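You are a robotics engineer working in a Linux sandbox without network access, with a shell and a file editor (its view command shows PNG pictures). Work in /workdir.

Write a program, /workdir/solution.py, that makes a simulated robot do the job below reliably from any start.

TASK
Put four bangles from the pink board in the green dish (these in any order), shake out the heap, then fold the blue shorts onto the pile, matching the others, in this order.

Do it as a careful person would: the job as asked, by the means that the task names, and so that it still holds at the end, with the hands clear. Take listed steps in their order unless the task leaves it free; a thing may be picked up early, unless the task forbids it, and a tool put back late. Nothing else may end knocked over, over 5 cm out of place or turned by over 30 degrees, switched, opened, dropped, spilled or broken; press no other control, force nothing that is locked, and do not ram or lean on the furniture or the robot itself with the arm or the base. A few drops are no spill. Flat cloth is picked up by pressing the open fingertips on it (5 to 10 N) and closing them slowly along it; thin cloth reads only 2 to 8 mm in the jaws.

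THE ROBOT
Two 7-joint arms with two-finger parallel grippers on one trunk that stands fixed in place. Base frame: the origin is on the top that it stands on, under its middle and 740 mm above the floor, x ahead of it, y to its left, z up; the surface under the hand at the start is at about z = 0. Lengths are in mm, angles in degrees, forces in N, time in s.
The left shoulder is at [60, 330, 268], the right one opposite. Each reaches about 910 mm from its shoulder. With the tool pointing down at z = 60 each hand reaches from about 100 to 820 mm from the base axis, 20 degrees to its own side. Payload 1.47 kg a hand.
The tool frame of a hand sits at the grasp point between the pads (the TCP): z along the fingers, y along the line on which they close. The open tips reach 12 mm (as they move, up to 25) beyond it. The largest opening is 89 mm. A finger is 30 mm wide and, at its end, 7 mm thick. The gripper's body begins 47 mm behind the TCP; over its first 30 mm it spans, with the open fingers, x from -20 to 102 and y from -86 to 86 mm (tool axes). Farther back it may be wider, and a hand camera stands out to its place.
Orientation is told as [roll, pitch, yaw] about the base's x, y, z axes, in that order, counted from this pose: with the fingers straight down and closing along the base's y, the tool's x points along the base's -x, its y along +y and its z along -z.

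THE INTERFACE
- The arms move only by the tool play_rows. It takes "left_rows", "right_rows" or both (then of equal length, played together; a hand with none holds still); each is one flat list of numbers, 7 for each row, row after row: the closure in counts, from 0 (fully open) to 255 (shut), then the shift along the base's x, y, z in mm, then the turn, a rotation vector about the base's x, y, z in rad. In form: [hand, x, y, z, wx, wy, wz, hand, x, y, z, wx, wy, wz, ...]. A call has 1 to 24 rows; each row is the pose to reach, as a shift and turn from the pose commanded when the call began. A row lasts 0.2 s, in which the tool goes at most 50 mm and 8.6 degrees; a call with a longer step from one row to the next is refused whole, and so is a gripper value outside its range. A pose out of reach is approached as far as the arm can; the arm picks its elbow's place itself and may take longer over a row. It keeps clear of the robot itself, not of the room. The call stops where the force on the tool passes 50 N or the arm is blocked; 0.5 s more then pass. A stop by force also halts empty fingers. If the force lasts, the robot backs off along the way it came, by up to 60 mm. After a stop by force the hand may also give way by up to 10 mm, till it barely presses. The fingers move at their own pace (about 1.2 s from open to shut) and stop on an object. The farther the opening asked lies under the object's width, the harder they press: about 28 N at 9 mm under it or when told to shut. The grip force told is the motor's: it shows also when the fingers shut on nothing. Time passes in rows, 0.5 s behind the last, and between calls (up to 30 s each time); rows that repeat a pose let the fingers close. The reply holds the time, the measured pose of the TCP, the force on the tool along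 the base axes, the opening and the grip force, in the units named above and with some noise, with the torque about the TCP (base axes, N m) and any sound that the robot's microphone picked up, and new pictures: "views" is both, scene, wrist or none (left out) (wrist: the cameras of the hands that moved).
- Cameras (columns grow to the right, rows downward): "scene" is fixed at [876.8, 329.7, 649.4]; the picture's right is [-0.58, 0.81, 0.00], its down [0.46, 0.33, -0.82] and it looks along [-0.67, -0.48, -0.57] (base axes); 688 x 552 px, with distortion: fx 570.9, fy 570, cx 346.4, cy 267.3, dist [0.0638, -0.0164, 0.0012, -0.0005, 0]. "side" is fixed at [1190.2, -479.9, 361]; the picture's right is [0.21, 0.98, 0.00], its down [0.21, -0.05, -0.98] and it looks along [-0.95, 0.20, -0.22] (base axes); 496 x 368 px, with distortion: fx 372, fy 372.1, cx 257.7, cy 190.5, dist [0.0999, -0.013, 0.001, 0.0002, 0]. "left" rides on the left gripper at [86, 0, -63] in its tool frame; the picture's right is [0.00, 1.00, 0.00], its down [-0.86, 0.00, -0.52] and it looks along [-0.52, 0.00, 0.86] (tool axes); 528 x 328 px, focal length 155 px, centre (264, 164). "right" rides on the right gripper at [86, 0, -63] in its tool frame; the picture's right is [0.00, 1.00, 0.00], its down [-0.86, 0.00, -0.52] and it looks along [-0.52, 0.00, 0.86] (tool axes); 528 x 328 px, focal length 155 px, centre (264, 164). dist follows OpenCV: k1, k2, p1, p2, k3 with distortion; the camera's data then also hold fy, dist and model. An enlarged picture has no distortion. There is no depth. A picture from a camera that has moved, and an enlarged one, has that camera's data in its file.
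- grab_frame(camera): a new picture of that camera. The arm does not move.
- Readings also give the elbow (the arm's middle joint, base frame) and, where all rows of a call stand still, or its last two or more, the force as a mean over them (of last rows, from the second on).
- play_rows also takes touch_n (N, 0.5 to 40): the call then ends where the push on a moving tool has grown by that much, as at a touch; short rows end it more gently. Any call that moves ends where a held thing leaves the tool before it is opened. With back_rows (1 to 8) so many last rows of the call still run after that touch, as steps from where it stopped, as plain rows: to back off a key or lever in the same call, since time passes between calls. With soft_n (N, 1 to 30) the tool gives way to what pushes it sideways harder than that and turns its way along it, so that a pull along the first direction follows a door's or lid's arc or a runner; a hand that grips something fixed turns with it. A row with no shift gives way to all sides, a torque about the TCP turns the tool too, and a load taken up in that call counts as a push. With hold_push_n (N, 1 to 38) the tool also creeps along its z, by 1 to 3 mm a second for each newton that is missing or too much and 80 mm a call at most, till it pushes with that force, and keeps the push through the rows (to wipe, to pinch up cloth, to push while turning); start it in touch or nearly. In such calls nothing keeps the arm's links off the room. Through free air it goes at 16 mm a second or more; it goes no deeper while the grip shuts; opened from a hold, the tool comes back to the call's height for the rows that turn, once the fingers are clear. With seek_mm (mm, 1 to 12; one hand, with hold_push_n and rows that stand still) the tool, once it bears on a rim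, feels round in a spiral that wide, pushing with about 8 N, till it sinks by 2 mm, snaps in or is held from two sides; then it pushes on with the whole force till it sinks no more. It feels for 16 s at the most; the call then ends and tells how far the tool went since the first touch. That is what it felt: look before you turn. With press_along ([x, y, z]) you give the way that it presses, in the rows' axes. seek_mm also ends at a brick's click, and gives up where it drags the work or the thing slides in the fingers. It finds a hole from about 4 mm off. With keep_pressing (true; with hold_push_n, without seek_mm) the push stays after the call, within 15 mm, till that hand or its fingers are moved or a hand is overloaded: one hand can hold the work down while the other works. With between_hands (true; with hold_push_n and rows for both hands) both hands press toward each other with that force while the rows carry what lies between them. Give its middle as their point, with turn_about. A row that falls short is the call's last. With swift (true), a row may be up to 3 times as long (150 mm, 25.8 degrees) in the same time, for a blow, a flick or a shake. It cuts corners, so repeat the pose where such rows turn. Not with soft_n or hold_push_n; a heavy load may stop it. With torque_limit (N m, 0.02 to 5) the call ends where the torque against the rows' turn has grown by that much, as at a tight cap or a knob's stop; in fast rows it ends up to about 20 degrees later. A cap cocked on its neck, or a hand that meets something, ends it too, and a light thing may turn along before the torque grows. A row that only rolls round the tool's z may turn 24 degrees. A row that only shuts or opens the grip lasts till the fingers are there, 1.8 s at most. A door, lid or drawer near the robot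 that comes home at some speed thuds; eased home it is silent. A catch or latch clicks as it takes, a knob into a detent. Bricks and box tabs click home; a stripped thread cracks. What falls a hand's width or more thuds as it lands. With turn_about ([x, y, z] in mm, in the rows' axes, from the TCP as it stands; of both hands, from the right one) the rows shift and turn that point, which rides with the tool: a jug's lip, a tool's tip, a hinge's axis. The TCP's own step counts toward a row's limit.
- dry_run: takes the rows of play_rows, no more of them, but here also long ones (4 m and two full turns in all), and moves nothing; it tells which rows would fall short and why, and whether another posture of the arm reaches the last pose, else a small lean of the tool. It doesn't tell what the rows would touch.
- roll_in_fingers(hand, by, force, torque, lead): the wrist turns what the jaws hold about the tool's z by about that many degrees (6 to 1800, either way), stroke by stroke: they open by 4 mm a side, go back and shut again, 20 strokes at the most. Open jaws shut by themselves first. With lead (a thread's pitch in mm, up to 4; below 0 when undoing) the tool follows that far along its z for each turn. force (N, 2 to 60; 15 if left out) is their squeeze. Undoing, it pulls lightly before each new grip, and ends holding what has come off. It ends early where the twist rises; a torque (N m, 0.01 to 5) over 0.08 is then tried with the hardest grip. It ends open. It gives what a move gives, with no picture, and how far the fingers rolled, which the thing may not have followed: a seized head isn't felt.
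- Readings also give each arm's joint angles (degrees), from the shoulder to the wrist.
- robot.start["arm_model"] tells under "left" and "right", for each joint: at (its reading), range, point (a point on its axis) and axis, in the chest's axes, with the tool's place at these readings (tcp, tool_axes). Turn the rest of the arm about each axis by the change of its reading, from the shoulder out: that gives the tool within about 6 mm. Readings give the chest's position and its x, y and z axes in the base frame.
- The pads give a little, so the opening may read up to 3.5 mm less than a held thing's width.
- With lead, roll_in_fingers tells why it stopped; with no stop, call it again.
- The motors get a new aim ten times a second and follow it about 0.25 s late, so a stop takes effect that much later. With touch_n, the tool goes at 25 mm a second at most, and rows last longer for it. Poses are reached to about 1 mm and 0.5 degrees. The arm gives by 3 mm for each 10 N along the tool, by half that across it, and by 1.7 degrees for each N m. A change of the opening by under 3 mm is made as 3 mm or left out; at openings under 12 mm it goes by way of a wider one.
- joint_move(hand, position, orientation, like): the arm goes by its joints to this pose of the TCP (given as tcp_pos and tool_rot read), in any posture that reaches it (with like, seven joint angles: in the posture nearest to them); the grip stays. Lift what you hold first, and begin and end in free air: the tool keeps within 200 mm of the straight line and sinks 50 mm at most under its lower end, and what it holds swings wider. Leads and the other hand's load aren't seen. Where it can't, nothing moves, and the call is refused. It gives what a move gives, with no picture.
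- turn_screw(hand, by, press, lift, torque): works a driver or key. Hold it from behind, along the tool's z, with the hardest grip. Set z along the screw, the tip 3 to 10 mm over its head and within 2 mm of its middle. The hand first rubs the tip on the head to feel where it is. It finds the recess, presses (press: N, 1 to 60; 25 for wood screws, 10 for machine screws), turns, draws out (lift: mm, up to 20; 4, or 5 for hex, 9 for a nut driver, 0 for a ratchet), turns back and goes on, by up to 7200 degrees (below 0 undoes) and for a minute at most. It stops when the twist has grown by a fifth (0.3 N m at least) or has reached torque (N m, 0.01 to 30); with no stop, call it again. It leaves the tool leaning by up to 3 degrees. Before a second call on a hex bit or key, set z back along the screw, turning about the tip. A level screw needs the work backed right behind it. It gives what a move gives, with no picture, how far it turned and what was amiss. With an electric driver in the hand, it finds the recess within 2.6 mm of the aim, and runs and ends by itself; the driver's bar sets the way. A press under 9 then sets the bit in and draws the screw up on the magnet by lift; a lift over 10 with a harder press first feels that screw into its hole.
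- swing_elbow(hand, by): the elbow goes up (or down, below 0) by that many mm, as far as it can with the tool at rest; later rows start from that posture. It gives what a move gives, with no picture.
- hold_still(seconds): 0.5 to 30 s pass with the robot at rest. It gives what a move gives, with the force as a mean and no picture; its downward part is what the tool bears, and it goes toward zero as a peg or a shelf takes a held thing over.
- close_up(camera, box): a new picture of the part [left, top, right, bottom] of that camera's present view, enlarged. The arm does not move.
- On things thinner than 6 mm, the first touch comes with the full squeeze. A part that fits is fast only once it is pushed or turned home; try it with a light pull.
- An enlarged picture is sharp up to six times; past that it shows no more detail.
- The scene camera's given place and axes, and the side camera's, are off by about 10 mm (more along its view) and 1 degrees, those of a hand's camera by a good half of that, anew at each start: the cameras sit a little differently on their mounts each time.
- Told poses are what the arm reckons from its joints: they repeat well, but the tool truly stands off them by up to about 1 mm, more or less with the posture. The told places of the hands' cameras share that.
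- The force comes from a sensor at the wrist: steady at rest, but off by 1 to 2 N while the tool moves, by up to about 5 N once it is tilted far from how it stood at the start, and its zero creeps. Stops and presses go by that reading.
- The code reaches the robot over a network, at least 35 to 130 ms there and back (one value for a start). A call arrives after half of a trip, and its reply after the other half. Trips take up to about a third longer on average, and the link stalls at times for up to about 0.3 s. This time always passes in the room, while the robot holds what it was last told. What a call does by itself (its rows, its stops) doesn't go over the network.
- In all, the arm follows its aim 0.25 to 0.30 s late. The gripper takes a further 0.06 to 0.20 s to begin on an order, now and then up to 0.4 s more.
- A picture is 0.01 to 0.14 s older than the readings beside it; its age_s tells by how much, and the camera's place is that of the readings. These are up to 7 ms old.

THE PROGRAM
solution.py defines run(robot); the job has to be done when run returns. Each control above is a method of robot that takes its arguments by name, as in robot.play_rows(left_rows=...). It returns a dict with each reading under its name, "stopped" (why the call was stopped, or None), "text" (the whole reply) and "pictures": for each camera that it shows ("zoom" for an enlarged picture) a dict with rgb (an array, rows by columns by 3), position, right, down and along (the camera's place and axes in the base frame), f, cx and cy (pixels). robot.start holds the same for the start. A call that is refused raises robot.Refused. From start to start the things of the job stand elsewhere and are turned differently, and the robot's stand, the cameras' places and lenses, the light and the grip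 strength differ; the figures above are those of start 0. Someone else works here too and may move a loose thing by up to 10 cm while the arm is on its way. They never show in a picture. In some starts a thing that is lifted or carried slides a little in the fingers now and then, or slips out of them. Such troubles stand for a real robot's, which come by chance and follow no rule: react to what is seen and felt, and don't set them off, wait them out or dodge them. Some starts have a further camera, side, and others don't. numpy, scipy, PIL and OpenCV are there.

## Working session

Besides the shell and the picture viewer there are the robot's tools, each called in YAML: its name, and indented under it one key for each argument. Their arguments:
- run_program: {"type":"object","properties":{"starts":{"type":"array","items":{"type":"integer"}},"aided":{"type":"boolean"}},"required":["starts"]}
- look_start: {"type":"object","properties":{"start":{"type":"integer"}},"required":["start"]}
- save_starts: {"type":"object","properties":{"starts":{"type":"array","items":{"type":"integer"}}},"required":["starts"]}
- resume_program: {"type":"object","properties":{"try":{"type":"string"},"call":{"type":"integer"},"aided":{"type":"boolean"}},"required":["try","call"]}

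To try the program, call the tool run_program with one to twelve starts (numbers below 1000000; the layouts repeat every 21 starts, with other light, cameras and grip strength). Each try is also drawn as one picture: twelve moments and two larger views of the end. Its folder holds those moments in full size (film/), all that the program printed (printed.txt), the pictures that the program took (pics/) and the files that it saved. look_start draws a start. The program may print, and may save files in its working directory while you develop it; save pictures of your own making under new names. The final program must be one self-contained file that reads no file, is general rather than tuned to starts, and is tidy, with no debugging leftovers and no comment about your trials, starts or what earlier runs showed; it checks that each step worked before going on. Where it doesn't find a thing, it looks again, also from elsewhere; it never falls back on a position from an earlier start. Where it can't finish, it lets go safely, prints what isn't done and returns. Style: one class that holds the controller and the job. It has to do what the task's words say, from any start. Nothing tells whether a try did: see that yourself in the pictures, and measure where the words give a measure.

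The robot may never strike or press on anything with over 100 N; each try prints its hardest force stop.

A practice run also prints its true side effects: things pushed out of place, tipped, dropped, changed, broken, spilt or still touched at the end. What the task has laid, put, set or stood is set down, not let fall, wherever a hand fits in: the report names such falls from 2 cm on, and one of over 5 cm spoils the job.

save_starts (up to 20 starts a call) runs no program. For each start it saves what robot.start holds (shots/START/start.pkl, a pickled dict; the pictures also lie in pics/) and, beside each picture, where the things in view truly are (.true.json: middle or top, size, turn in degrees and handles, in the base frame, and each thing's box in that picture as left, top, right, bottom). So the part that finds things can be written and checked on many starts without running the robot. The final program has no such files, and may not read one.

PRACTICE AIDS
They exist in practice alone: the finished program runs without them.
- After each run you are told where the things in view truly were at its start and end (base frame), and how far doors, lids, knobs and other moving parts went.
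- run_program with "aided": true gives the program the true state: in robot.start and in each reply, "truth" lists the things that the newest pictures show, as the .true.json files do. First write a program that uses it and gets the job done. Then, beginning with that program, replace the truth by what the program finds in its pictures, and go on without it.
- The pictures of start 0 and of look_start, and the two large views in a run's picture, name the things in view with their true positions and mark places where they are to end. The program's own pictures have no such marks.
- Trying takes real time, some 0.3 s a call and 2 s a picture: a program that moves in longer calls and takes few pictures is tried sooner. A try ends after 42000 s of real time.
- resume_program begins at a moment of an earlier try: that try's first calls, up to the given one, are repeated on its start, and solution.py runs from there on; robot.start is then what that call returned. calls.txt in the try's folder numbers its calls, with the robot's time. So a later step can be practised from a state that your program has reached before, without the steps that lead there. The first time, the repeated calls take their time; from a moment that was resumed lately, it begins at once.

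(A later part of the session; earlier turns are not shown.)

```bash
cd /workdir; cat src/job.py
```

```text
"""Put the bangles in the dish, shake out the shorts and fold them onto the pile.

Lengths are in mm and angles in degrees, in the robot's base frame.
"""
from itertools import combinations

import cv2
import numpy as np
from scipy.optimize import least_squares
from scipy.spatial.transform import Rotation

HANDS = ("left", "right")
SHOULDER = {"left": np.array([60.0, 330.0]), "right": np.array([60.0, -330.0])}
DOWN = np.diag([-1.0, 1.0, -1.0])
UP = np.array([0.0, 0.0, 1.0])
OPEN = 89.0
CAMERA_LEAN = 31.0

BANGLES = 4
RING_RADIUS = 26.5
RING_HEIGHT = 14.0
DISH_SIDE = 145.0
DISH_HEIGHT = 20.0
PILE_TOP = 43.0
PILE_LENGTH = 280.0


def unit(angle):
    return np.array([np.cos(np.radians(angle)), np.sin(np.radians(angle)), 0.0])


def heading(vector):
    return float(np.degrees(np.arctan2(vector[1], vector[0])))


def wrap(angle, middle=0.0, period=360.0):
    return (angle - middle + period / 2) % period + middle - period / 2


def at(point, z):
    return np.array([point[0], point[1], z], float)


def apart(a, b):
    return float(np.hypot(a[0] - b[0], a[1] - b[1]))


def tool(spin, lean=0.0, toward=0.0):
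    """A hand pointing down, turned by spin, its fingers then leant toward a heading."""
    tilt = Rotation.from_rotvec(unit(toward - 90) * np.radians(lean))
    return (tilt * Rotation.from_euler("z", spin, degrees=True)).as_matrix() @ DOWN


class Job:
    def __init__(self, robot):
        self.robot = robot
        self.now = robot.start
        self.opening = {hand: OPEN for hand in HANDS}
        self.mount = np.zeros(6)
        self.white = {}
        self.landmarks = []
        self.sightings = []
        self.dish = None
        self.pile = None

    # Readings

    def position(self, hand):
        return np.array(self.now[hand + "_tcp_pos"], float)

    def rotation(self, hand):
        turn = Rotation.from_euler("xyz", self.now[hand + "_tool_rot"], degrees=True)
        return turn.as_matrix() @ DOWN

    def force(self, hand):
        return np.array(self.now[hand + "_force"], float)

    def gap(self, hand):
        return self.now[hand + "_finger_gap"]

    def holds(self, hand):
        return self.opening[hand] == 0 and self.gap(hand) > 0.8

    def require_hold(self, *hands):
        for hand in hands:
            if not self.holds(hand):
                raise RuntimeError(f"the {hand} hand holds nothing")

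    # Motion

    @staticmethod
    def counts(opening):
        return float(np.clip(255 * (1 - opening / OPEN), 0, 255))

    @staticmethod
    def between(start, goal, step, turn):
        """Poses from start to goal, for the same hands, no more than step and turn apart."""
        spans = {hand: (goal[hand][0] - p, Rotation.from_matrix(goal[hand][1] @ r.T).as_rotvec())
                 for hand, (p, r) in start.items()}
        count = max(max(np.linalg.norm(shift) / step, np.degrees(np.linalg.norm(w)) / turn)
                    for shift, w in spans.values())
        count = max(1, int(np.ceil(count)))
        return [{hand: (start[hand][0] + shift * k / count,
                        Rotation.from_rotvec(w * k / count).as_matrix() @ start[hand][1])
                 for hand, (shift, w) in spans.items()} for k in range(1, count + 1)]

    def poses(self, hands):
        return {hand: (self.position(hand), self.rotation(hand)) for hand in hands}

    def play(self, poses, **options):
        rows = {}
        for hand, (p0, r0) in self.poses(poses[0]).items():
            rows[hand + "_rows"] = [
                float(value) for pose in poses
                for value in (self.counts(self.opening[hand]), *(pose[hand][0] - p0),
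                              *Rotation.from_matrix(pose[hand][1] @ r0.T).as_rotvec())]
        self.now = self.robot.play_rows(views="none", **rows, **options)
        return self.now["stopped"]

    def follow(self, waypoints, step=48.0, rest=0, **options):
        """Go through waypoints, each a dict of hand: (position, rotation or None).

        With touch_n, tell whether something was touched; any other stop is an error.
        """
        last = self.poses(waypoints[0])
        path = []
        for waypoint in waypoints:
            goal = {hand: (np.array(p, float), last[hand][1] if r is None else r)
                    for hand, (p, r) in waypoint.items()}
            path += self.between(last, goal, step, 8.3)
            last = goal
        path += [last] * rest
        while path:
            bridge = self.between(self.poses(last), path[0], 49.5, 8.5)[:-1][:12]
            count = 24 - len(bridge)
            if len(bridge) == 12:
                raise RuntimeError("a pose is out of reach")
            stopped = self.play(bridge + path[:count], **options)
            if stopped and "touch_n" in options and "changed by" in stopped:
                return True
            if stopped:
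                raise RuntimeError(stopped)
            path = path[count:]
        return False

    def move(self, hand, position, rotation=None, **options):
        return self.follow([{hand: (position, rotation)}], **options)

    def shift(self, hand, by, **options):
        return self.move(hand, self.position(hand) + by, **options)

    def travel(self, hand, position, spin, lean=0.0, toward=0.0, rest=1):
        """Go through free air to a pose, ending with the elbow up and the wrist unflipped."""
        rotation = tool(spin, lean, toward)
        joints = self.now[hand + "_joint angles"]
        if abs(joints[2]) > 30 or abs(joints[4]) > 80 or joints[5] < 10:
            bearing = heading(np.array(position[:2]) - SHOULDER[hand])
            sign = 1 if hand == "right" else -1
            like = [sign * bearing, 0, 0, 110, 0, 70, sign * wrap(bearing + 180 - spin)]
            angles = Rotation.from_matrix(rotation @ DOWN).as_euler("xyz", degrees=True)
            try:
                self.now = self.robot.joint_move(hand=hand, position=[float(v) for v in position],
                                                 orientation=angles.tolist(), like=like)
            except self.robot.Refused as refusal:
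                print("going straight, as the joint move was refused:", refusal)
        self.follow(self.turning_way(hand, position, spin, rotation), rest=rest)

    def turning_way(self, hand, position, spin, rotation):
        """Waypoints to a pose which turn the hand the way round that its wrist allows."""
        axis = self.rotation(hand)[:, 1]
        present = wrap(heading(axis) - 90, 135)
        way = [{hand: (position, rotation)}]
        if abs(spin - present) > 150:
            way.insert(0, {hand: ((self.position(hand) + position) / 2, tool((spin + present) / 2))})
        return way

    def jaws(self, hands, *openings, **options):
        row = [float(value) for opening in openings
               for value in (self.counts(opening), 0, 0, 0, 0, 0, 0)]
        self.opening.update({hand: openings[-1] for hand in hands})
        self.now = self.robot.play_rows(views="none", **{hand + "_rows": row for hand in hands},
                                        **options)

    def squeeze(self, hands, **options):
        """Shut on cloth, and again where it gave way and left the grip weak."""
        for _ in range(4):
            self.jaws(hands, 5.0, 0.0, **options)
            hands = [hand for hand in hands
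                     if self.holds(hand) and self.now[hand + "_grasp_force"] < 16]
            if not hands:
                return

    def pinch(self, targets, opening, height=0.0):
        """Press the open fingertips on cloth and gather it; targets is hand: (point, rotation)."""
        self.opening.update({hand: opening for hand in targets})
        self.follow([{hand: (at(p, height + z), r) for hand, (p, r) in targets.items()}
                     for z in (100, 52)], step=40)
        for hand, (point, rotation) in targets.items():
            if apart(self.position(hand), point) > 12:
                raise RuntimeError(f"the {hand} hand does not reach the cloth")
            if not self.move(hand, at(point, 4), rotation, step=10, touch_n=4):
                raise RuntimeError(f"the {hand} hand felt no cloth")
        self.squeeze(list(targets), hold_push_n=7)
        self.require_hold(*targets)

    # Pictures

    def view(self, hand, box=None):
        """A picture of a hand's camera, balanced so that the table is a grey of 1."""
        if box is None:
            picture = self.robot.grab_frame(camera=hand)["pictures"][hand]
        else:
            picture = self.robot.close_up(camera=hand, box=box)["pictures"]["zoom"]
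        return self.prepare(picture, hand, self.rotation(hand))

    def prepare(self, picture, hand, rotation):
        rgb = picture["rgb"].astype(np.float32)
        smooth = cv2.blur(rgb, (5, 5))[::4, ::4].reshape(-1, 3) + 1
        light = smooth.mean(axis=1)
        bright = light > 0.45 * np.percentile(light, 95)
        light, tints = light[bright], (smooth / light[:, None])[bright]
        white = self.white.setdefault(hand, np.median(tints, axis=0))
        grey = np.abs(tints - white).sum(axis=1) < 0.08
        if grey.mean() > 0.15:
            white, light = np.median(tints[grey], axis=0), light[grey]
        return {"rgb": rgb / (white * np.median(light)).astype(np.float32),
                "origin": np.array(picture["position"], float),
                "axes": np.array([picture[k] for k in ("right", "down", "along")], float).T,
                "focal": picture["f"], "centre": np.array([picture["cx"], picture["cy"]]),
                "hand": rotation if hand == "right" else None}

    def camera(self, view, mount=None):
        """The camera's place and axes, with what is known about its mount put right."""
        if view["hand"] is None:
            return view["origin"], view["axes"]
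        mount = self.mount if mount is None else mount
        turn = Rotation.from_rotvec(view["hand"] @ np.radians(mount[3:])).as_matrix()
        return view["origin"] + view["hand"] @ mount[:3], turn @ view["axes"]

    def pixels(self, view, points, mount=None):
        origin, axes = self.camera(view, mount)
        local = (np.asarray(points) - origin) @ axes
        return view["centre"] + view["focal"] * local[..., :2] / np.maximum(local[..., 2:], 1e-3)

    def rays(self, view, pixels):
        origin, axes = self.camera(view)
        local = (np.asarray(pixels, float) - view["centre"]) / view["focal"]
        rays = np.concatenate([local, np.ones_like(local[..., :1])], axis=-1) @ axes.T
        return origin, rays / np.linalg.norm(rays, axis=-1, keepdims=True)

    def plan(self, view, middle, reach, z):
        """The level plane at height z, a pixel to the mm, x along the rows; and its first point."""
        corner = np.array(middle[:2], float) - reach
        x, y = np.meshgrid(*(np.arange(2 * reach) + c for c in corner))
        pixels = self.pixels(view, np.stack([x, y, np.full_like(x, z)], axis=-1))
        image = cv2.remap(view["rgb"], pixels.astype(np.float32), None, cv2.INTER_LINEAR)
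        return image, corner

    @staticmethod
    def colours(image, blur=1.0):
        """Brightness, and the shares by which green exceeds blue and red."""
        red, green, blue = cv2.split(cv2.GaussianBlur(image, (0, 0), blur))
        total = red + green + blue + 0.15
        return total / 3, (green - blue) / total, (green - red) / total

    @classmethod
    def denim(cls, image, blur=1.0):
        light, over_blue, over_red = cls.colours(image, blur)
        return (light > 0.13) & (over_red - over_blue > 0.065) & (over_blue < -0.02)

    @staticmethod
    def border(mask, least):
        """The outline of the largest patch of a mask, or None if it is under least pixels."""
        found = cv2.findContours(mask.astype(np.uint8), cv2.RETR_EXTERNAL, cv2.CHAIN_APPROX_NONE)[0]
        largest = max(found, key=cv2.contourArea, default=None)
        if largest is None or cv2.contourArea(largest) < least:
            return None
        return largest[:, 0].astype(float)

    def overlook(self, point, height, spin=180.0):
        """Look straight down on a point with the right hand's camera."""
        self.opening["right"] = OPEN
        self.travel("right", at(point, height) - 41 * unit(spin - 180), spin, CAMERA_LEAN, spin - 180)
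        return self.view("right")

    # The things on the board

    def find_rings(self, view, middle, reach):
        image, corner = self.plan(view, middle, reach, RING_HEIGHT)
        light, over_blue, over_red = self.colours(image)
        gold = np.clip((over_blue - 0.045) / 0.04, 0, 1) * (light > 0.2) * (over_red < 0.01)
        gold = gold.astype(np.float32)
        wide = cv2.dilate(gold, cv2.getStructuringElement(cv2.MORPH_ELLIPSE, (9, 9)))
        offsets = [np.round(RING_RADIUS * unit(a)[:2]).astype(int) for a in range(0, 360, 15)]
        around = sum(np.roll(wide, offset, axis=(0, 1)) for offset in offsets) / len(offsets)
        radius = np.hypot(*np.mgrid[-40:41, -40:41])
        kernel = np.exp(-0.5 * ((radius - RING_RADIUS) / 5) ** 2).astype(np.float32)
        match = cv2.filter2D(gold, -1, kernel / kernel.sum())
        match *= (around > 0.75) & (cv2.blur(gold, (11, 11)) < 0.5)
        rings = []
        while match.max() > 0.15:
            row, column = np.unravel_index(match.argmax(), match.shape)
            rings.append(at(corner + [column, row], RING_HEIGHT))
            cv2.circle(match, (int(column), int(row)), 36, 0, -1)
        return rings

    def find_dish(self, view, middle, reach):
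        image, corner = self.plan(view, middle, reach, DISH_HEIGHT)
        light, over_blue, over_red = self.colours(image)
        green = ((over_red > 0.035) & (over_blue > -0.005) & (light > 0.16)).astype(np.uint8)
        green = cv2.morphologyEx(green, cv2.MORPH_OPEN, np.ones((3, 3), np.uint8))
        joined = cv2.dilate(green, np.ones((25, 25), np.uint8))
        count, labels = cv2.connectedComponents(joined)
        for label in range(1, count):
            points = np.argwhere((labels == label) & (green > 0))[:, ::-1].astype(np.float32)
            centre, sides, angle = cv2.minAreaRect(points)
            if all(DISH_SIDE - 10 < side < DISH_SIDE + 25 for side in sides):
                return at(corner + centre, DISH_HEIGHT), wrap(angle, 0, 90)
        return None

    def find_pile(self, view, middle, reach):
        """The corner where the top garment's two folds meet, and the heading of its long edge."""
        image, corner = self.plan(view, middle, reach, PILE_TOP - 5)
        light, over_blue, over_red = self.colours(image, 2.0)
        cream = (light > 0.6) & (over_blue > 0.014) & (over_red > -0.04) & (over_red < 0.01)
        cream = cv2.morphologyEx(cream.astype(np.uint8), cv2.MORPH_OPEN, np.ones((15, 15), np.uint8))
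        outline = self.border(cream, 45000)
        if outline is None:
            return None
        outline = outline + corner
        angle = wrap(cv2.minAreaRect(outline.astype(np.float32))[2], 0, 90)
        for _ in range(3):
            along, across = outline @ unit(angle)[:2], outline @ unit(angle + 90)[:2]
            front, side = np.percentile(along, 95), np.percentile(across, 5)
            on_front = (along > front - 14) & (across > side + 25) & (across < side + 210)
            on_side = (across < side + 14) & (along < front - 25) & (along > front - 240)
            if min(on_front.sum(), on_side.sum()) < 90:
                return None
            slopes = (np.polyfit(along[on_side], across[on_side], 1)[0],
                      -np.polyfit(across[on_front], along[on_front], 1)[0])
            point = (np.median(along[on_front]) * unit(angle)
                     + np.median(across[on_side]) * unit(angle + 90))
            angle += np.degrees(np.mean(slopes))
        return point, angle

    def note(self, view, points):
        """Add sightings of things at rest and refit the right camera's mount to all of them."""
        bare = {**view, "rgb": None}
        for point in points:
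            known = [k for k, mark in enumerate(self.landmarks) if apart(mark, point) < 28]
            if not known:
                self.landmarks.append(point)
            index = known[0] if known else len(self.landmarks) - 1
            self.sightings.append((bare, index, self.pixels(view, point)))
        if not self.sightings:
            return
        marks = np.array(self.landmarks)

        def misfit(x):
            places = x[6:].reshape(-1, 3)
            errors = [(self.pixels(seen, places[k], x[:6]) - pixel) / seen["focal"] * 350
                      for seen, k, pixel in self.sightings]
            return np.concatenate([*errors, x[:3] / 6, x[3:6] / 0.7, (places - marks)[:, 2] / 3])

        start = np.concatenate([self.mount, marks.ravel()])
        self.mount = least_squares(misfit, start, loss="soft_l1", f_scale=1.5, max_nfev=25).x[:6]
```

```bash
cd /workdir; cat src/base.py; cat src/e10.py
```

```text
import numpy as np, cv2, pickle
from scipy.spatial.transform import Rotation as Rot

import builtins
def print(*a):
    with open("log.txt", "a") as f: builtins.print(*a, file=f)

DOWN = np.diag([-1.0, 1.0, -1.0])
HANDS = ("left", "right")

def ori(roll=0, pitch=0, yaw=0):
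    return Rot.from_euler("xyz", [roll, pitch, yaw], degrees=True).as_matrix() @ DOWN

def aim(az, tilt, spin):
    ax = np.array([np.sin(np.radians(az)), -np.cos(np.radians(az)), 0])
    return Rot.from_rotvec(ax * np.radians(tilt)).as_matrix() @ ori(0, 0, spin)

def I(a): return np.round(np.array(a, float)).astype(int).tolist()

def counts(gap):
    return float(np.clip(255 * (1 - gap / 89.0), 0, 255))

class Bot:
    def __init__(s, robot):
        s.r = robot
        s.last = robot.start
        s.grip = {h: (0.0 if robot.start[h + "_grasp_force"] < 1 and robot.start[h + "_finger_gap"] > 85 else 255.0 if robot.start[h+"_finger_gap"] < 20 else counts(robot.start[h+"_finger_gap"])) for h in HANDS}
        s.n = 0
    def pos(s, h): return np.array(s.last[h + "_tcp_pos"], float)
    def rot(s, h): return ori(*s.last[h + "_tool_rot"])
    def force(s, h): return np.array(s.last[h + "_force"], float)
    def gap(s, h): return s.last[h + "_finger_gap"]
    def say(s, tag="", hands=HANDS):
        L = s.last
        print(tag, "t=%.1f" % L["time"], *["| %s p%s f%s g%.1f/%.0f q%s" % (h[0], I(L[h + "_tcp_pos"]), L[h + "_force"], L[h + "_finger_gap"], L[h + "_grasp_force"], I(L[h + "_joint angles"])) for h in hands])
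    def play(s, paths, views="none", **kw):
        """paths: hand -> list of (pos, R, grip)"""
        n = len(next(iter(paths.values())))
        for a in range(0, n, 24):
            args = {}
            for h, path in paths.items():
                p0, R0 = s.pos(h), s.rot(h)
                rows = []
                for p, R, g in path[a:a + 24]:
                    rows += [float(g), *map(float, p - p0), *map(float, Rot.from_matrix(R @ R0.T).as_rotvec())]
                    s.grip[h] = g
                args[h + "_rows"] = rows
            s.last = s.r.play_rows(views=views if a + 24 >= n else "none", **args, **kw)
            if s.last["stopped"]:
                print("STOP", s.last["stopped"][:70])
                break
        return s.last
    def move(s, left=None, right=None, step=40, turn=7, hold=0, **kw):
        goals = {h: g for h, g in (("left", left), ("right", right)) if g is not None}
        n = 1
        G = {}
        for h, g in goals.items():
            p = s.pos(h) if g[0] is None else np.array(g[0], float)
            R = s.rot(h) if len(g) < 2 or g[1] is None else g[1]
            c = s.grip[h] if len(g) < 3 or g[2] is None else g[2]
            w = Rot.from_matrix(R @ s.rot(h).T).as_rotvec()
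            G[h] = p, w, c
            n = max(n, int(np.ceil(np.linalg.norm(p - s.pos(h)) / step)), int(np.ceil(np.degrees(np.linalg.norm(w)) / turn)))
        paths = {}
        for h, (p, w, c) in G.items():
            paths[h] = [(s.pos(h) + (p - s.pos(h)) * t, Rot.from_rotvec(w * t).as_matrix() @ s.rot(h), c) for t in [k / n for k in range(1, n + 1)] + [1] * hold]
        return s.play(paths, **kw)
    def snap(s, cam, box=None, tag=None):
        r = s.r.grab_frame(camera=cam) if box is None else s.r.close_up(camera=cam, box=list(box))
        p = r["pictures"]["zoom" if box is not None else cam]
        s.truth = r.get("truth")
        s.n += 1
        return p
    def shorts(s, r=None):
        T = (r or s.r.grab_frame(camera="scene")).get("truth") or []
        for t in T:
            if t["name"].startswith("blue"):
                return t
    def show(s, tag, r=None):
        t = s.shorts(r)
        if t: print(tag, "own", I(t["own_corners"]), "neck", I(t["neck"]), "open", t["lies_open"], "top", t["top_z"], "box", I(t["corners"]))
        else: print(tag, "not seen")
        return t
    def still(s, grips, **kw):
        args = {}
        for h, gs in grips.items():
            args[h + "_rows"] = [float(v) for g in gs for v in (g, 0, 0, 0, 0, 0, 0)]
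            s.grip[h] = gs[-1]
        s.last = s.r.play_rows(views="none", **args, **kw)
        if s.last["stopped"]: print("STOP", s.last["stopped"][:70])
    def pinch(s, h, xy, R, gap=50, above=45, zmin=5, push=7, n=1):
        c = counts(gap)
        s.move(**{h: ([xy[0], xy[1], above], R, c)})
        s.move(**{h: ([xy[0], xy[1], zmin], R, c)}, step=10, touch_n=4); s.say("touch", [h])
        s.still({h: [c + (255 - c) * (k + 1) / n for k in range(n)]}, hold_push_n=push); s.say("pinched", [h])
    def home(s):
        q = np.array(s.last["right_joint angles"])
        like = [-58, -28, 25, 120, 12, 85, 145]
        if np.abs(q - like).max() > 45:
            s.last = s.r.joint_move(hand="right", position=[400, -470, 340], orientation=[0, 0, 0], like=like); s.say("joint", ["right"])

def which(robot):
    key = I(robot.start["pictures"]["scene"]["position"])
    T = {0:(876,329),1:(1043,-297),2:(858,-542),3:(752,-605),4:(780,-446),5:(755,334),6:(687,-925),7:(804,-461),8:(1015,-163),9:(879,-343),10:(1001,-700),11:(1215,164),12:(847,240),13:(881,134),14:(1028,-487),15:(1040,-2),16:(857,87),17:(858,238),18:(1154,-987),19:(846,264)}
    return min(T, key=lambda k: abs(T[k][0] - key[0]) + abs(T[k][1] - key[1]))


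def unit(a): return np.array([np.cos(np.radians(a)), np.sin(np.radians(a)), 0.0])
def things(r, name): return [t for t in r["truth"] if t["name"].startswith(name)]
def azim(v): return float(np.degrees(np.arctan2(v[1], v[0])))

def bangles(b, robot, only_far=False):
    T = robot.start
    B = []
    for t in things(T, "bangle"):
        if t["centre"] not in B: B.append(t["centre"])
    B = [np.array(x) for x in sorted(B, key=lambda c: c[1])]
    D = things(T, "green")[0]
    b.move(left=([330, 330, 380], ori(0, 0, 60)), right=([420, -330, 250], ori(0, 0, 130), counts(30)), step=48, turn=8.3)
    for k, c in enumerate(B):
        if only_far and c[1] > D["centre"][1] - 290: break
        a = D["yaw"] - 90 + [45, 135, -45, -135][k]
        cell = np.array(D["centre"]) + 47 * unit(a)
        u = unit(a + 180)
        yaw = (a - 90 - 100) % 180 + 100
        R = ori(0, 0, yaw)
        p = c + 26 * u; q = cell + 26 * u
        b.move(right=([p[0], p[1], 95], R, counts(30)), step=48, turn=8.3)
        b.move(right=([p[0], p[1], c[2] + 23], R), step=30, hold=1)
        b.still({"right": [255]}); b.say("bangle", ["right"])
        b.move(right=([p[0], p[1], 95], R), step=40)
        b.move(right=([q[0], q[1], 95], R), step=48)
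        b.move(right=([q[0], q[1], 50], R), step=40)
        b.move(right=([q[0], q[1], 36], R), step=7, touch_n=3); b.say("set", ["right"])
        b.still({"right": [counts(20)]})
        b.move(right=([q[0], q[1], 95], R), step=40)
    print("bangles", [I(t["centre"]) for t in things(b.r.grab_frame(camera="right"), "bangle")], "dish", D["centre"])

def shut(b, h, **kw):
    b.still({h: [240, 255]}, **kw)

def pinch(b, h, xy, R, gap=50, above=50, zmin=5, push=7):
    c = counts(gap)
    b.move(**{h: ([xy[0], xy[1], above], R, c)}, step=45)
    b.move(**{h: ([xy[0], xy[1], zmin], R, c)}, step=10, touch_n=4)
    z = b.pos(h)[2]
    shut(b, h, hold_push_n=push); b.say("pinched (touch %.0f)" % z, [h])

def spread(b, robot, gap=56, d=29):
    t = b.shorts(robot.start)
    W = np.array(t["own_corners"][3]); N = np.array(t["neck"])
    yaw = azim(N - W) - 12.3
    Q = Rot.from_euler("z", yaw - 3, degrees=True).as_matrix()
    xy = W + Q @ [d, -3, 0]
    R = ori(0, 0, yaw + 177)
    b.move(right=([330, -520, 250], ori(0, 0, 150), counts(gap)), step=48, turn=8.3)
    b.move(left=([470, -120, 380], aim(-90, 90, 90)), right=([xy[0], xy[1], 200], R), step=48, turn=8.3)
    pinch(b, "right", xy, R, gap=gap)
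    b.move(right=([xy[0] + 30, xy[1], 150], None), step=45)
    b.move(right=([260, -560, 450], ori(0, 0, 140)), step=48)
    b.move(right=([350, -420, 655], aim(0, 22, 95)), step=45, hold=4); b.say("hung", ["right"])
    if b.gap("right") < 1: return False
    t = b.show("hang", b.r.grab_frame(camera="left"))
    W2 = np.array(t["own_corners"][2])
    R = aim(-90, 78, 90); d = R[:, 2]
    b.move(left=(W2 - 100 * d, R, counts(75)), hold=1, step=48)
    t = b.shorts(b.r.grab_frame(camera="left"))
    W2 = np.array(t["own_corners"][2])
    b.move(left=(W2 + 10 * d, R), step=30, hold=1)
    shut(b, "left"); b.say("closed", ["left"]); b.snap("left")
    if b.gap("left") < 1: return False
    yl = -280
    b.move(left=([420, yl, 530], aim(-90, 50, 90)), right=([420, yl - 330, 530], aim(-30, 30, 180)), step=40)
    for k in range(7):
        b.move(right=(b.pos("right") + [0, -12, 0],))
        if b.force("right")[1] - b.force("left")[1] > 5: break
    b.say("stretched")
    return min(b.gap("left"), b.gap("right")) > 1

def top(b, xy=(340, -480), tag="top", z=400):
    b.move(right=([xy[0], xy[1], z], aim(0, 31, 180), 0), hold=1, step=48, turn=8.3)
    return b.show(tag, b.r.grab_frame(camera="right"))

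def carry(b, h, goal, R1, apex, n=None, **kw):
    p0, R0 = b.pos(h), b.rot(h)
    goal = np.array(goal, float)
    w = Rot.from_matrix(R1 @ R0.T).as_rotvec()
    n = n or int(np.linalg.norm(goal - p0) / 28) + 4
    n = max(n, int(np.degrees(np.linalg.norm(w)) / 7) + 1)
    path = []
    for k in range(1, n + 1):
        t = k / n; s = .5 * t + .25 * (1 - np.cos(np.pi * t))
        path.append((p0 + (goal - p0) * s + [0, 0, apex * np.sin(np.pi * s) ** .8 if k < n else 0], Rot.from_rotvec(w * t).as_matrix() @ R0, b.grip[h]))
    b.play({h: path}, **kw)

def goto(b, h, p, R, g=None, **kw):
    b.move(**{h: (p, R, g)}, step=48, turn=8.3, **kw)

def blue(rgb):
    x = cv2.GaussianBlur(rgb, (0, 0), 1).astype(float) + 4
    return ((x[..., 2] - x[..., 0]) / (x[..., 2] + x[..., 0]) > .11) & (x[..., 2] > x[..., 1] * 1.03) & (x[..., 2] > 30)

def outline(pic, z=5):
    m = blue(pic["rgb"]).astype("u1")
    c = max(cv2.findContours(m, cv2.RETR_EXTERNAL, cv2.CHAIN_APPROX_NONE)[0], key=cv2.contourArea)[:, 0].astype(float)
    d = np.outer((c[:, 0] - pic["cx"]) / pic["f"], pic["right"]) + np.outer((c[:, 1] - pic["cy"]) / pic["f"], pic["down"]) + pic["along"]
    o = np.array(pic["position"])
    P = o + d * ((z - o[2]) / d[:, 2])[:, None]
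    P[:, 2] = 0
    return P

def seam_point(C, W, H, dist):
    u = (H - W) / np.linalg.norm(H - W); n = np.cross([0, 0, 1], u)
    ok = (np.abs((C - W) @ n) < 50) & ((C - W) @ u > 0)
    Q = C[ok]
    return Q[np.argmin(np.abs(np.linalg.norm(Q - W, axis=1) - dist))]

def pinch2(b, L, Rr, RL, RR, gap=85, push=7, above=55):
    c = counts(gap)
    b.move(left=([L[0], L[1], above], RL, c), right=([Rr[0], Rr[1], above], RR, c), step=45)
    for h, p, R in (("left", L, RL), ("right", Rr, RR)):
        b.move(**{h: ([p[0], p[1], 5], R, c)}, step=10, touch_n=4)
    b.still({"left": [240, 255], "right": [240, 255]}, hold_push_n=push); b.say("pinched")

def onto_pile(b, pile, inset, L=275, tilt=50):
    c = np.array(pile["centre"]); c[2] = 0; yaw = pile["yaw"] - 90
    u, n = unit(yaw), unit(yaw + 90)
    w = np.linalg.norm(b.pos("left") - b.pos("right"))
    o = c - 140 * u - (160 - inset) * n
    def both(s, z, t, **kw):
        p = o + u * s + [0, 0, z]
        b.move(left=(p + n * w, aim(180 + yaw, t, 90 + yaw)), right=(p, aim(180 + yaw, t, 90 + yaw)), **kw); b.say("lay")
    both(120, L + 80, 10, step=35)
    both(12, L + 60, 20, step=20, hold=5); b.snap("side"); b.snap("scene")
    both(12, L + 25, 20, step=15)
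    both(L - 12, 72, tilt, step=22, hold=1); b.snap("scene"); b.show("laid")
    b.still({h: [counts(36)] for h in HANDS})
    d = aim(180 + yaw, tilt, 90)[:, 2]
    b.move(**{h: (b.pos(h) + u * 55 + [0, 0, 25], None) for h in HANDS}, step=15)
    b.move(left=([400, 330, 300], ori(0, 0, 90)), right=(b.pos("right") + [0, 0, 150], None), step=45)
    top(b, (230, c[1]), "end", z=330); b.snap("scene")


def zoom(b, p, size=160, cam="scene"):
    c = b.cams[cam] if hasattr(b, "cams") and cam in b.cams else None
    if c is None:
        c = b.snap(cam); b.cams = {**getattr(b, "cams", {}), cam: c}
    v = np.array(p, float) - c["position"]; z = v @ c["along"]
    x, y, r = c["cx"] + c["f"] * (v @ c["right"]) / z, c["cy"] + c["f"] * (v @ c["down"]) / z, c["f"] * size / 2 / z
    b.snap(cam, box=I([x - r * 4 / 3, y - r, x + r * 4 / 3, y + r]))


def keep(b, cam, tag, box=None):
    r = b.r.grab_frame(camera=cam) if box is None else b.r.close_up(camera=cam, box=list(box))
    p = r["pictures"]["zoom" if box is not None else cam]
    pickle.dump({"pic": p, "truth": r.get("truth"), "pose": {h: (b.pos(h), b.rot(h), b.gap(h)) for h in HANDS}}, open(tag + ".pkl", "wb"))
    b.pic = p
    return r

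def look(b, xy, tag, z=400, yaw=180):
    b.move(right=([xy[0], xy[1], z], aim(yaw - 180, 31, yaw), 0), hold=1, step=48, turn=8.3)
    return keep(b, "right", tag)

def spread2(b, robot, gap=56, d=29, spin=110):
    t = b.shorts(robot.start)
    W = np.array(t["own_corners"][3]); N = np.array(t["neck"])
    yaw = azim(N - W) - 12.3
    Q = Rot.from_euler("z", yaw - 3, degrees=True).as_matrix()
    xy = W + Q @ [d, -3, 0]
    R = ori(0, 0, yaw + 177)
    b.move(right=([330, -520, 250], ori(0, 0, 150), 0), step=48, turn=8.3)
    look(b, (xy[0] + 40, xy[1]), "heap", z=260)
    b.move(left=([470, -120, 380], aim(-90, 90, 90), 0), right=([xy[0], xy[1], 110], R, 0), step=48, turn=8.3, hold=1)
    keep(b, "right", "heapnear")
    pinch(b, "right", xy, R, gap=gap)
    b.move(right=([xy[0] + 30, xy[1], 150], None), step=45)
    b.move(right=([260, -560, 450], ori(0, 0, 140)), step=48)
    b.move(right=([350, -420, 655], aim(0, 22, spin)), step=45, hold=4); b.say("hung", ["right"])
    if b.gap("right") < 1: return False
    b.show("hang", keep(b, "left", "hang0"))
    b.move(left=([540, -270, 400], aim(-150, 75, 30)), step=48, turn=8.3, hold=1); keep(b, "left", "hang1")
    b.move(left=([370, -250, 420], aim(-90, 50, 90)), step=48, turn=8.3, hold=1); t = b.show("hang", keep(b, "left", "hang2"))
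    for k in range(2):
        W2 = np.array(t["own_corners"][2])
        R = aim(-90, 80, 90); d = R[:, 2]
        b.move(left=(W2 - 60 * d + [0, 0, -25], R, 0), hold=1, step=48)
        t = b.show("pre", keep(b, "left", "pre%d" % k))
        W2 = np.array(t["own_corners"][2])
        b.move(left=(W2 + 12 * d + [0, 0, -25], R), step=30)
        b.move(left=(W2 + 12 * d + [0, 0, 14], R), step=15, hold=1)
        keep(b, "left", "in%d" % k)
        shut(b, "left"); b.say("closed", ["left"])
        t = b.show("closed", keep(b, "left", "closed%d" % k))
        if b.gap("left") > 1: break
        b.move(left=(b.pos("left") - 70 * d, R, 0), hold=3)
    else: return False
    yl = -280
    b.move(left=([420, yl, 530], aim(-90, 50, 90)), right=([420, yl - 330, 530], aim(-30, 30, 180)), step=40)
    for k in range(7):
        b.move(right=(b.pos("right") + [0, -12, 0],))
        if b.force("right")[1] - b.force("left")[1] > 5: break
    b.say("stretched")
    return min(b.gap("left"), b.gap("right")) > 1

def crotch(P):
    c = np.round(P[:, :2] * 4).astype(np.int32)[:, None]
    H = cv2.convexHull(c)
    d = np.array([cv2.pointPolygonTest(H, (float(p[0, 0]), float(p[0, 1])), True) for p in c])
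    d[P[:, 0] < 350] = 0
    return P[d.argmax()], d.max() / 4

def lay_open(b, N, th, edge, zfar=300):
    w = b.pos("left")[1] - b.pos("right")[1]
    u, n = unit(th), unit(th + 90)
    end = np.array([N[0], N[1], 0.0]) + n * w / 2
    zl = 45 if end[1] < edge - 45 else 85
    def both(s, z, tl, dz=0, **kw):
        L = end + u * s + [0, 0, z]
        b.move(left=(L + [0, 0, dz], tl[0]), right=(L - n * w, tl[1]), **kw); b.say("lay")
    S = (675 - end[0]) / u[0]
    far = (aim(-50, 65, 110), aim(-20, 35, 200))
    both(S - 15, 500, far, step=40, hold=2)
    both(S, zfar, far, step=40)
    both(S * .5, 130, (aim(-70, 45, 100), aim(0, 10, 210)), step=40)
    both(0, 40, (aim(-80, 40, 90), aim(0, 0, 215)), dz=zl - 40, step=40)
    b.still({"left": [counts(50)], "right": [counts(50)]})
    b.move(left=(b.pos("left") + [0, 60, 90], None), right=(b.pos("right") + [0, 0, 110], None), step=48)
    b.move(left=([380, 50, 260], ori(0, 0, 150), 0), right=([330, -450, 400], aim(0, 31, 180), 0), step=48, turn=8.3, hold=1)

def halve(b, N, C, beyond, yend=-385):
    u = (C - N) * [1, 1, 0]; u /= np.linalg.norm(u); th = azim(u); yaw = 180 + th
    A = N * [1, 1, 0] + 42 * u; B = C * [1, 1, 0] + beyond * u
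    B = B - u * max(0, B[0] - 575)
    print("A", I(A), "B", I(B), "th", th)
    b.move(left=([A[0] + 30, A[1] + 120, 130], ori(0, 0, yaw), counts(85)), right=([480, -640, 250], ori(0, 0, yaw), counts(85)), step=48, turn=8.3)
    pinch(b, "left", A, ori(0, 0, yaw), gap=85, above=55)
    b.move(left=(A + [0, 0, 40], aim(th - 90, 35, yaw)), step=20)
    goto(b, "right", B + [0, 0, 110], ori(0, 0, yaw))
    pinch(b, "right", B, ori(0, 0, yaw), gap=85, above=55); b.say("both")
    L = np.linalg.norm(B - A)
    def both(x, y, z, t, tl, tr, dz=0, **kw):
        p = np.array([x, y, z], float)
        b.move(left=(p, aim(t - 90, tl, 180 + t)), right=(p + L * unit(t) + [0, 0, dz], aim(t - 90, tr, 180 + t)), **kw); b.say("h")
    both(A[0] + 15, A[1] + 30, 180, th, 40, 0, step=25)
    both(A[0] + 25, -160, 370, th, 35, 0, step=30, hold=3)
    b.show("hang", keep(b, "scene", "ridge")); b.snap("left")
    both(A[0] + 20, -130, 345, th, 30, 0, step=25)
    both(A[0] + 10, -330, 130, th - 3, 25, -30, step=25)
    both(A[0] + 10, yend, 42, th - 6, 20, -50, step=20)
    b.show("laid", keep(b, "scene", "halflaid"))
    b.still({"left": [counts(30)], "right": [counts(30)]})
    b.move(left=(b.pos("left") + [0, 15, 70], None), right=(b.pos("right") + [0, -50, 40], None), step=25)
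    b.move(left=([400, 80, 260], ori(0, 0, 100), 0), right=([520, -480, 250], None), step=48, turn=8.3)
def run(robot):
    b = Bot(robot)
    v = which(robot)
    b.home()
    b.move(left=([330, 330, 380], ori(0, 0, 60)), right=([420, -330, 330], ori(0, 0, 130)), step=48, turn=8.3)
    look(b, (400, -130), "board0", z=330)
    look(b, (400, -60), "board1", z=330, yaw=270)
    bangles(b, robot)
    look(b, (400, -130), "board2", z=330)
    pile = things(robot.start, "folded cream")[0]
    edge = pile["centre"][1] - 160
    if not spread2(b, robot): return
    P = {h: (b.pos(h), b.rot(h)) for h in HANDS}
    b.play({h: [(P[h][0] + [dx, 0, dz], P[h][1], 255) for dx, dz in ((30, 0), (-30, -40), (30, 0), (-30, -40), (0, 0), (0, 0))] for h in HANDS}, swift=True); b.say("shaken")
    if min(b.gap("left"), b.gap("right")) < 1: return
    b.show("two", keep(b, "scene", "two"))
    lay_open(b, (205, -345), -8, edge)
    t = b.show("flat", keep(b, "right", "flat"))
    C, depth = crotch(outline(b.pic)); print("crotch", I(C), depth)
    b.snap("scene")
    halve(b, np.array(t["neck"]), C, {1: 80, 2: 50, 4: -25, 9: 50, 12: 80, 6: 20}[v])
    b.show("halved", look(b, (380, -330), "halved")); b.snap("scene")
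```

```bash
cd /workdir; for f in tools/*.py; do echo "== $f"; cat $f; done; cat tmp/p2.py; ls runs/023_start6 runs/023_start6/*/ | head -80; nproc; free -g
```

```text
== tools/edges.py
import pickle,numpy as np,cv2,json,sys
sys.path.insert(0,'tools')
from mont import mont
def proj(c,P):
    d=P-c['position'];x=d@c['right'];y=d@c['down'];z=d@c['along']
    x=x/z;y=y/z
    if 'dist' in c:
        k1,k2,p1,p2,k3=c['dist'];r=x*x+y*y;f=1+k1*r+k2*r*r+k3*r**3
        x,y=x*f+2*p1*x*y+p2*(r+2*x*x),y*f+p1*(r+2*y*y)+2*p2*x*y
    return x*c['f']+c['cx'],y*c.get('fy',c['f'])+c['cy'],z
def ortho(c,x0,x1,y0,y1,res=2,z=0):
    X,Y=np.meshgrid(np.arange(x0,x1,res),np.arange(y0,y1,res),indexing='ij')
    u,v,w=proj(c,np.stack([X,Y,0*X+z],-1).astype(float))
    u[w<=0]=-1
    return cv2.remap(c['rgb'][...,::-1],u.astype('f'),v.astype('f'),cv2.INTER_LINEAR)
if __name__=='__main__':
    ims=[]
    for s in range(20):
        st=pickle.load(open(f'shots/{s}/start.pkl','rb'))
        im=ortho(st['pictures']['scene'],-200,700,-1100,500,4).copy()
        for y in range(-1000,500,100): cv2.line(im,((y+1100)//4,215),((y+1100)//4,225),(0,255,255))
        cv2.line(im,(0,200),(30,200),(0,0,255));cv2.line(im,(50,0),(50,225),(0,0,255))
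        cv2.putText(im,str(s),(3,14),0,.5,(0,255,255));ims.append(im)
    mont(ims,'tmp/a.png',4)
== tools/kin.py
import numpy as np,pickle
from scipy.spatial.transform import Rotation as Rot
from scipy.optimize import least_squares
M=pickle.load(open('/workdir/shots/0/start.pkl','rb'))['arm_model']
DOWN=np.diag([-1.,1,-1])
def ori(r=0,p=0,y=0): return Rot.from_euler('xyz',[r,p,y],degrees=True).as_matrix()@DOWN
def fk(h,q):
    m=M[h];R=np.eye(3);t=np.zeros(3);pts=[]
    for i in range(7):
        p=np.array(m['point'][i]);a=np.array(m['axis'][i])
        pts.append(R@p+t+[0,0,267.7])
        Ri=Rot.from_rotvec(a/np.linalg.norm(a)*np.radians(q[i]-m['at'][i])).as_matrix()
        t=R@(p-Ri@p)+t;R=R@Ri
    return R@np.array(m['tcp'])+t+[0,0,267.7],R@np.array(m['tool_axes']).T,pts
def ik(h,p,R,q0,w=0.02):
    lo,hi=np.array(M[h]['range']).T
    def f(q):
        P,Q,_=fk(h,q)
        return np.r_[P-p,Rot.from_matrix(Q@R.T).as_rotvec()*300,w*(q-q0),w*q[2]]
    r=least_squares(f,np.clip(q0,lo+1,hi-1),bounds=(lo,hi))
    return r.x,np.linalg.norm(r.fun[:6])
def aim(az,tilt,spin):
    """fingers lean by tilt toward azimuth az; spin = yaw of the upright tool"""
    ax=np.array([np.sin(np.radians(az)),-np.cos(np.radians(az)),0])
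    return Rot.from_rotvec(ax*np.radians(tilt)).as_matrix()@ori(0,0,spin)
if __name__=='__main__':
    np.set_printoptions(precision=0,suppress=True)
    for h,p,R in [('left',[449,0,447],ori(-78,0,0)),('left',[450,-330,350],aim(-90,60,90)),('left',[450,-250,560],aim(-90,60,90)),('left',[580,-330,500],aim(-90,70,90)),('left',[580,-330,500],aim(-55,75,90)),('left',[400,-330,250],aim(-90,50,90)),('left',[200,-330,30],aim(-90,45,90)),('left',[200,-330,30],aim(-120,45,90)),
      ('right',[450,-400,660],aim(0,50,0)),('right',[580,-700,500],aim(0,40,90)),('right',[200,-700,30],aim(0,0,90)),('right',[200,-330,30],aim(0,0,90)),('right',[160,-300,30],aim(0,0,0)),('right',[130,-100,70],aim(0,0,0))]:
        q,e=ik(h,np.array(p),R,np.array(M[h]['at']))
        print(h,p,'err %.1f'%e,q,'elbow',fk(h,q)[2][3],'wrist',fk(h,q)[2][4])
== tools/last.py
import sys,glob,cv2,json,numpy as np
sys.path.insert(0,'tools')
from mont import mont
# usage: last.py rundir... : log + all program pictures (after the start), cropped to the cloth
ims=[]
for d in sys.argv[2:]:
    d='runs/'+d
    try: print(d,'\n'+''.join(l[:200].rstrip()+'\n' for l in open(d+'/log.txt') if not l.startswith('STOP stopped in row') or 'changed by' not in l))
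    except FileNotFoundError: pass
    fs=[f for f in sorted(glob.glob(d+'/pics/*.png')) if '/000_' not in f]
    ims+=fs[-int(sys.argv[1]):]
out=[]
for f in ims:
    im=cv2.imread(f);h,w=im.shape[:2]
    x=im.astype(int);m=((x[...,0]-x[...,2])>22)&(x[...,0]>x[...,1]+6)
    n,L,S,_=cv2.connectedComponentsWithStats(m.astype('u1'))
    if n>1:
        k=1+S[1:,4].argmax();a,b_,c,e=S[k,:4];r=int(max(c/4,e/3)*.5*1.5)+6;cx,cy=a+c/2,b_+e/2
        s=120/r/2*1.0
        im=cv2.warpAffine(im,np.array([[s,0,240-s*cx],[0,s,180-s*cy]]),(480,360),flags=cv2.INTER_CUBIC)
    else: im=cv2.resize(im,(480,360))
    im=np.clip(im*(200/np.percentile(im,99)),0,255).astype('u1')
    cv2.putText(im,f[5:].replace('/pics','')[:-4],(3,14),0,.45,(0,255,255));out.append(im)
mont(out,'tmp/a.png',min(4,len(out)))
== tools/mont.py
import sys,cv2,numpy as np
def mont(files,out,cols=3,scale=1.0,label=True):
    ims=[]
    for f in files:
        im=cv2.imread(f) if isinstance(f,str) else f
        if im is None: continue
        if scale!=1: im=cv2.resize(im,None,fx=scale,fy=scale,interpolation=cv2.INTER_AREA if scale<1 else cv2.INTER_CUBIC)
        im=im.copy()
        if label and isinstance(f,str): cv2.putText(im,'/'.join(f.split('/')[-3:]).replace('pics/','').replace('.png',''),(3,14),0,0.45,(0,255,255),1)
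        ims.append(im)
    h=max(i.shape[0] for i in ims);w=max(i.shape[1] for i in ims)
    rows=(len(ims)+cols-1)//cols
    M=np.zeros((rows*h,cols*w,3),np.uint8)
    for k,i in enumerate(ims): M[k//cols*h:k//cols*h+i.shape[0],k%cols*w:k%cols*w+i.shape[1]]=i
    cv2.imwrite(out,M)
if __name__=='__main__':
    mont(sys.argv[4:],sys.argv[1],int(sys.argv[2]),float(sys.argv[3]))
== tools/ortho.py
import sys,pickle,cv2,numpy as np
sys.path.insert(0,'/workdir/tools')
from mont import mont
def ortho(p,cx,cy,z,half=360,s=.9,grid=True):
    n=int(2*half*s);a=(np.arange(n)-n/2)/s
    X,Y=np.meshgrid(cx-a,cy-a,indexing='ij')
    V=np.stack([X,Y,0*X+z],-1)-p['position'];d=V@np.array(p['along'])
    u=p['cx']+p['f']*(V@np.array(p['right']))/d;v=p['cy']+p['f']*(V@np.array(p['down']))/d
    im=cv2.remap(p['rgb'][...,::-1].copy(),u.astype('f4'),v.astype('f4'),cv2.INTER_CUBIC)
    im=np.clip(im*(230/np.percentile(im,99)),0,255).astype('u1')
    if grid:
      for x in range(-1000,1000,100):
        r=int(n/2+(cx-x)*s);c=int(n/2+(cy-x)*s)
        for y in range(-1000,1000,100):
            cv2.drawMarker(im,(int(n/2+(cy-y)*s),r),(0,0,255),0,7)
        cv2.putText(im,str(x),(2,r+4),0,.4,(0,255,255));cv2.putText(im,str(x),(c-14,n-4),0,.4,(0,255,255))
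    return im
if __name__=='__main__':
    out=[]
    for a in sys.argv[1:]:
        f,cx,cy,z=a.split(',')[:4]
        im=ortho(pickle.load(open('/workdir/runs/'+f+'.pkl','rb'))['pic'],float(cx),float(cy),float(z),*[float(x) for x in a.split(',')[4:]]);cv2.putText(im,f,(40,14),0,.5,(0,255,255));out.append(im)
    mont(out,'/workdir/tmp/a.png',min(3,len(out)))
== tools/pk.py
import sys,pickle,cv2,numpy as np
sys.path.insert(0,'/workdir/tools')
from mont import mont
def load(f): return pickle.load(open('/workdir/runs/'+f+'.pkl','rb'))
def pix(p,X):
    v=np.array(X,float)-p['position'];d=v@np.array(p['along'])
    return p['cx']+p['f']*(v@np.array(p['right']))/d,p['cy']+p['f']*(v@np.array(p['down']))/d
def sh(D): 
    for t in D['truth'] or []:
        if t['name'].startswith('blue'): return t
def tile(f,k=2,r=75,S=320,at=None):
    D=load(f);p=D['pic'];t=sh(D)
    u,v=pix(p,t['own_corners'][k] if at is None else at);s=S/2/r
    im=p['rgb'][...,::-1];im=cv2.warpAffine(im,np.array([[s,0,S/2-s*u],[0,s,S/2-s*v]]),(S,S),flags=cv2.INTER_CUBIC)
    im=np.clip(im*(235/np.percentile(im,99.5)),0,255).astype('u1')
    cv2.circle(im,(S//2,S//2),4,(0,0,255));cv2.putText(im,f[4:],(3,14),0,.45,(0,255,255));return im
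== tools/tab.py
import json,glob,pickle,sys,numpy as np
for s in sorted(int(p.split('/')[1]) for p in glob.glob('shots/*')):
    T={}
    B=[]
    for f in glob.glob(f'shots/{s}/pics/*.true.json'):
        for t in json.load(open(f))['things']:
            if t['name']=='bangle':
                if t['centre'] not in [b['centre'] for b in B]: B.append(t)
            else: T[t['name']]=t
    st=pickle.load(open(f'shots/{s}/start.pkl','rb'))
    h=T['blue denim shorts']
    I=lambda a: np.array(a).astype(int).tolist()
    print(s,'cams',list(st['pictures']),'scene',I(st['pictures']['scene']['position']))
    print('  heap',I(h['centre']),'top',h['top_z'],'own',I(h['own_corners']),'neck',I(h['neck']),h['lies_open'])
    print('  ',[(k.split()[-2],I(v['centre']),v['yaw']) for k,v in T.items() if 'yaw' in v and 'centre' in v])
    print('  bang',[(I(b['centre']),b['tilt']) for b in B])
import sys,time;sys.path[:0]=['/workdir/tools','/workdir/src']
from pk import *
from job import *
np.set_printoptions(precision=1,suppress=True)
class R: start={}
def V(j,f,h='right'):
    D=load(f);return j.prepare(D['pic'],h,D['pose'][h][1]),D
if __name__=='__main__':
  for s in(1,2,4,6,9,12):
    j=Job(R);vs=[V(j,f'023_start{s}/{n}') for n in('board0','board1')]
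    T=vs[0][1]['truth'];B=np.array([t['centre'] for t in T if t['name'].startswith('bangle')]);Dh=[t for t in T if t['name'].startswith('green')][0];P=[t for t in T if t['name'].startswith('folded cream')][0]
    pc=np.array(P['centre'])+140*unit(P['yaw']-90)-159.5*unit(P['yaw'])
    for rep in range(2):
      for v,D in vs:
        t0=time.process_time()
        r=j.find_rings(v,(400,-100),380);d=j.find_dish(v,(400,-100),380);p=j.find_pile(v,(300,0),330)
        print(s,rep,[(x-B[np.argmin([apart(x,b) for b in B])])[:2] for x in r],'dish',d and ((d[0]-Dh['centre'])[:2],round(d[1]-Dh['yaw']+90,1)),'pile',p and ((p[0]-pc)[:2],round(p[1]-P['yaw']+90,1)),'%.2f'%(time.process_time()-t0))
        if rep==0: j.note(v,r+[d[0]])
      if rep==0:print('   mount',j.mount)
runs/023_start6:
board0.pkl
board1.pkl
board2.pkl
calls.txt
closed0.pkl
closed1.pkl
film
film.png
flat.pkl
halflaid.pkl
halved.pkl
hang0.pkl
hang1.pkl
hang2.pkl
heap.pkl
heapnear.pkl
in0.pkl
in1.pkl
log.txt
pics
pre0.pkl
pre1.pkl
printed.txt
ridge.pkl
solution.py
two.pkl

runs/023_start6/film/:
00_0s.png
01_19s.png
02_31s.png
03_49s.png
04_66s.png
05_80s.png
06_106s.png
07_120s.png
08_137s.png
09_163s.png
10_176s.png
11_192s.png

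runs/023_start6/pics/:
000_left.json
000_left.png
000_right.json
000_right.png
000_scene.json
000_scene.png
000_side.json
000_side.png
004_right.json
004_right.png
006_right.json
006_right.png
054_right.json
054_right.png
056_right.json
056_right.png
060_right.json
060_right.png
063_right.json
063_right.png
072_left.json
072_left.png
074_left.json
074_left.png
076_left.json
076_left.png
079_left.json
079_left.png
082_left.json
082_left.png
084_left.json
084_left.png
088_left.json
088_left.png
091_left.json
091_left.png
094_left.json
2
               total        used        free      shared  buff/cache   available
Mem:               3           0           3           0           0           3
Swap:              0           0           0
```

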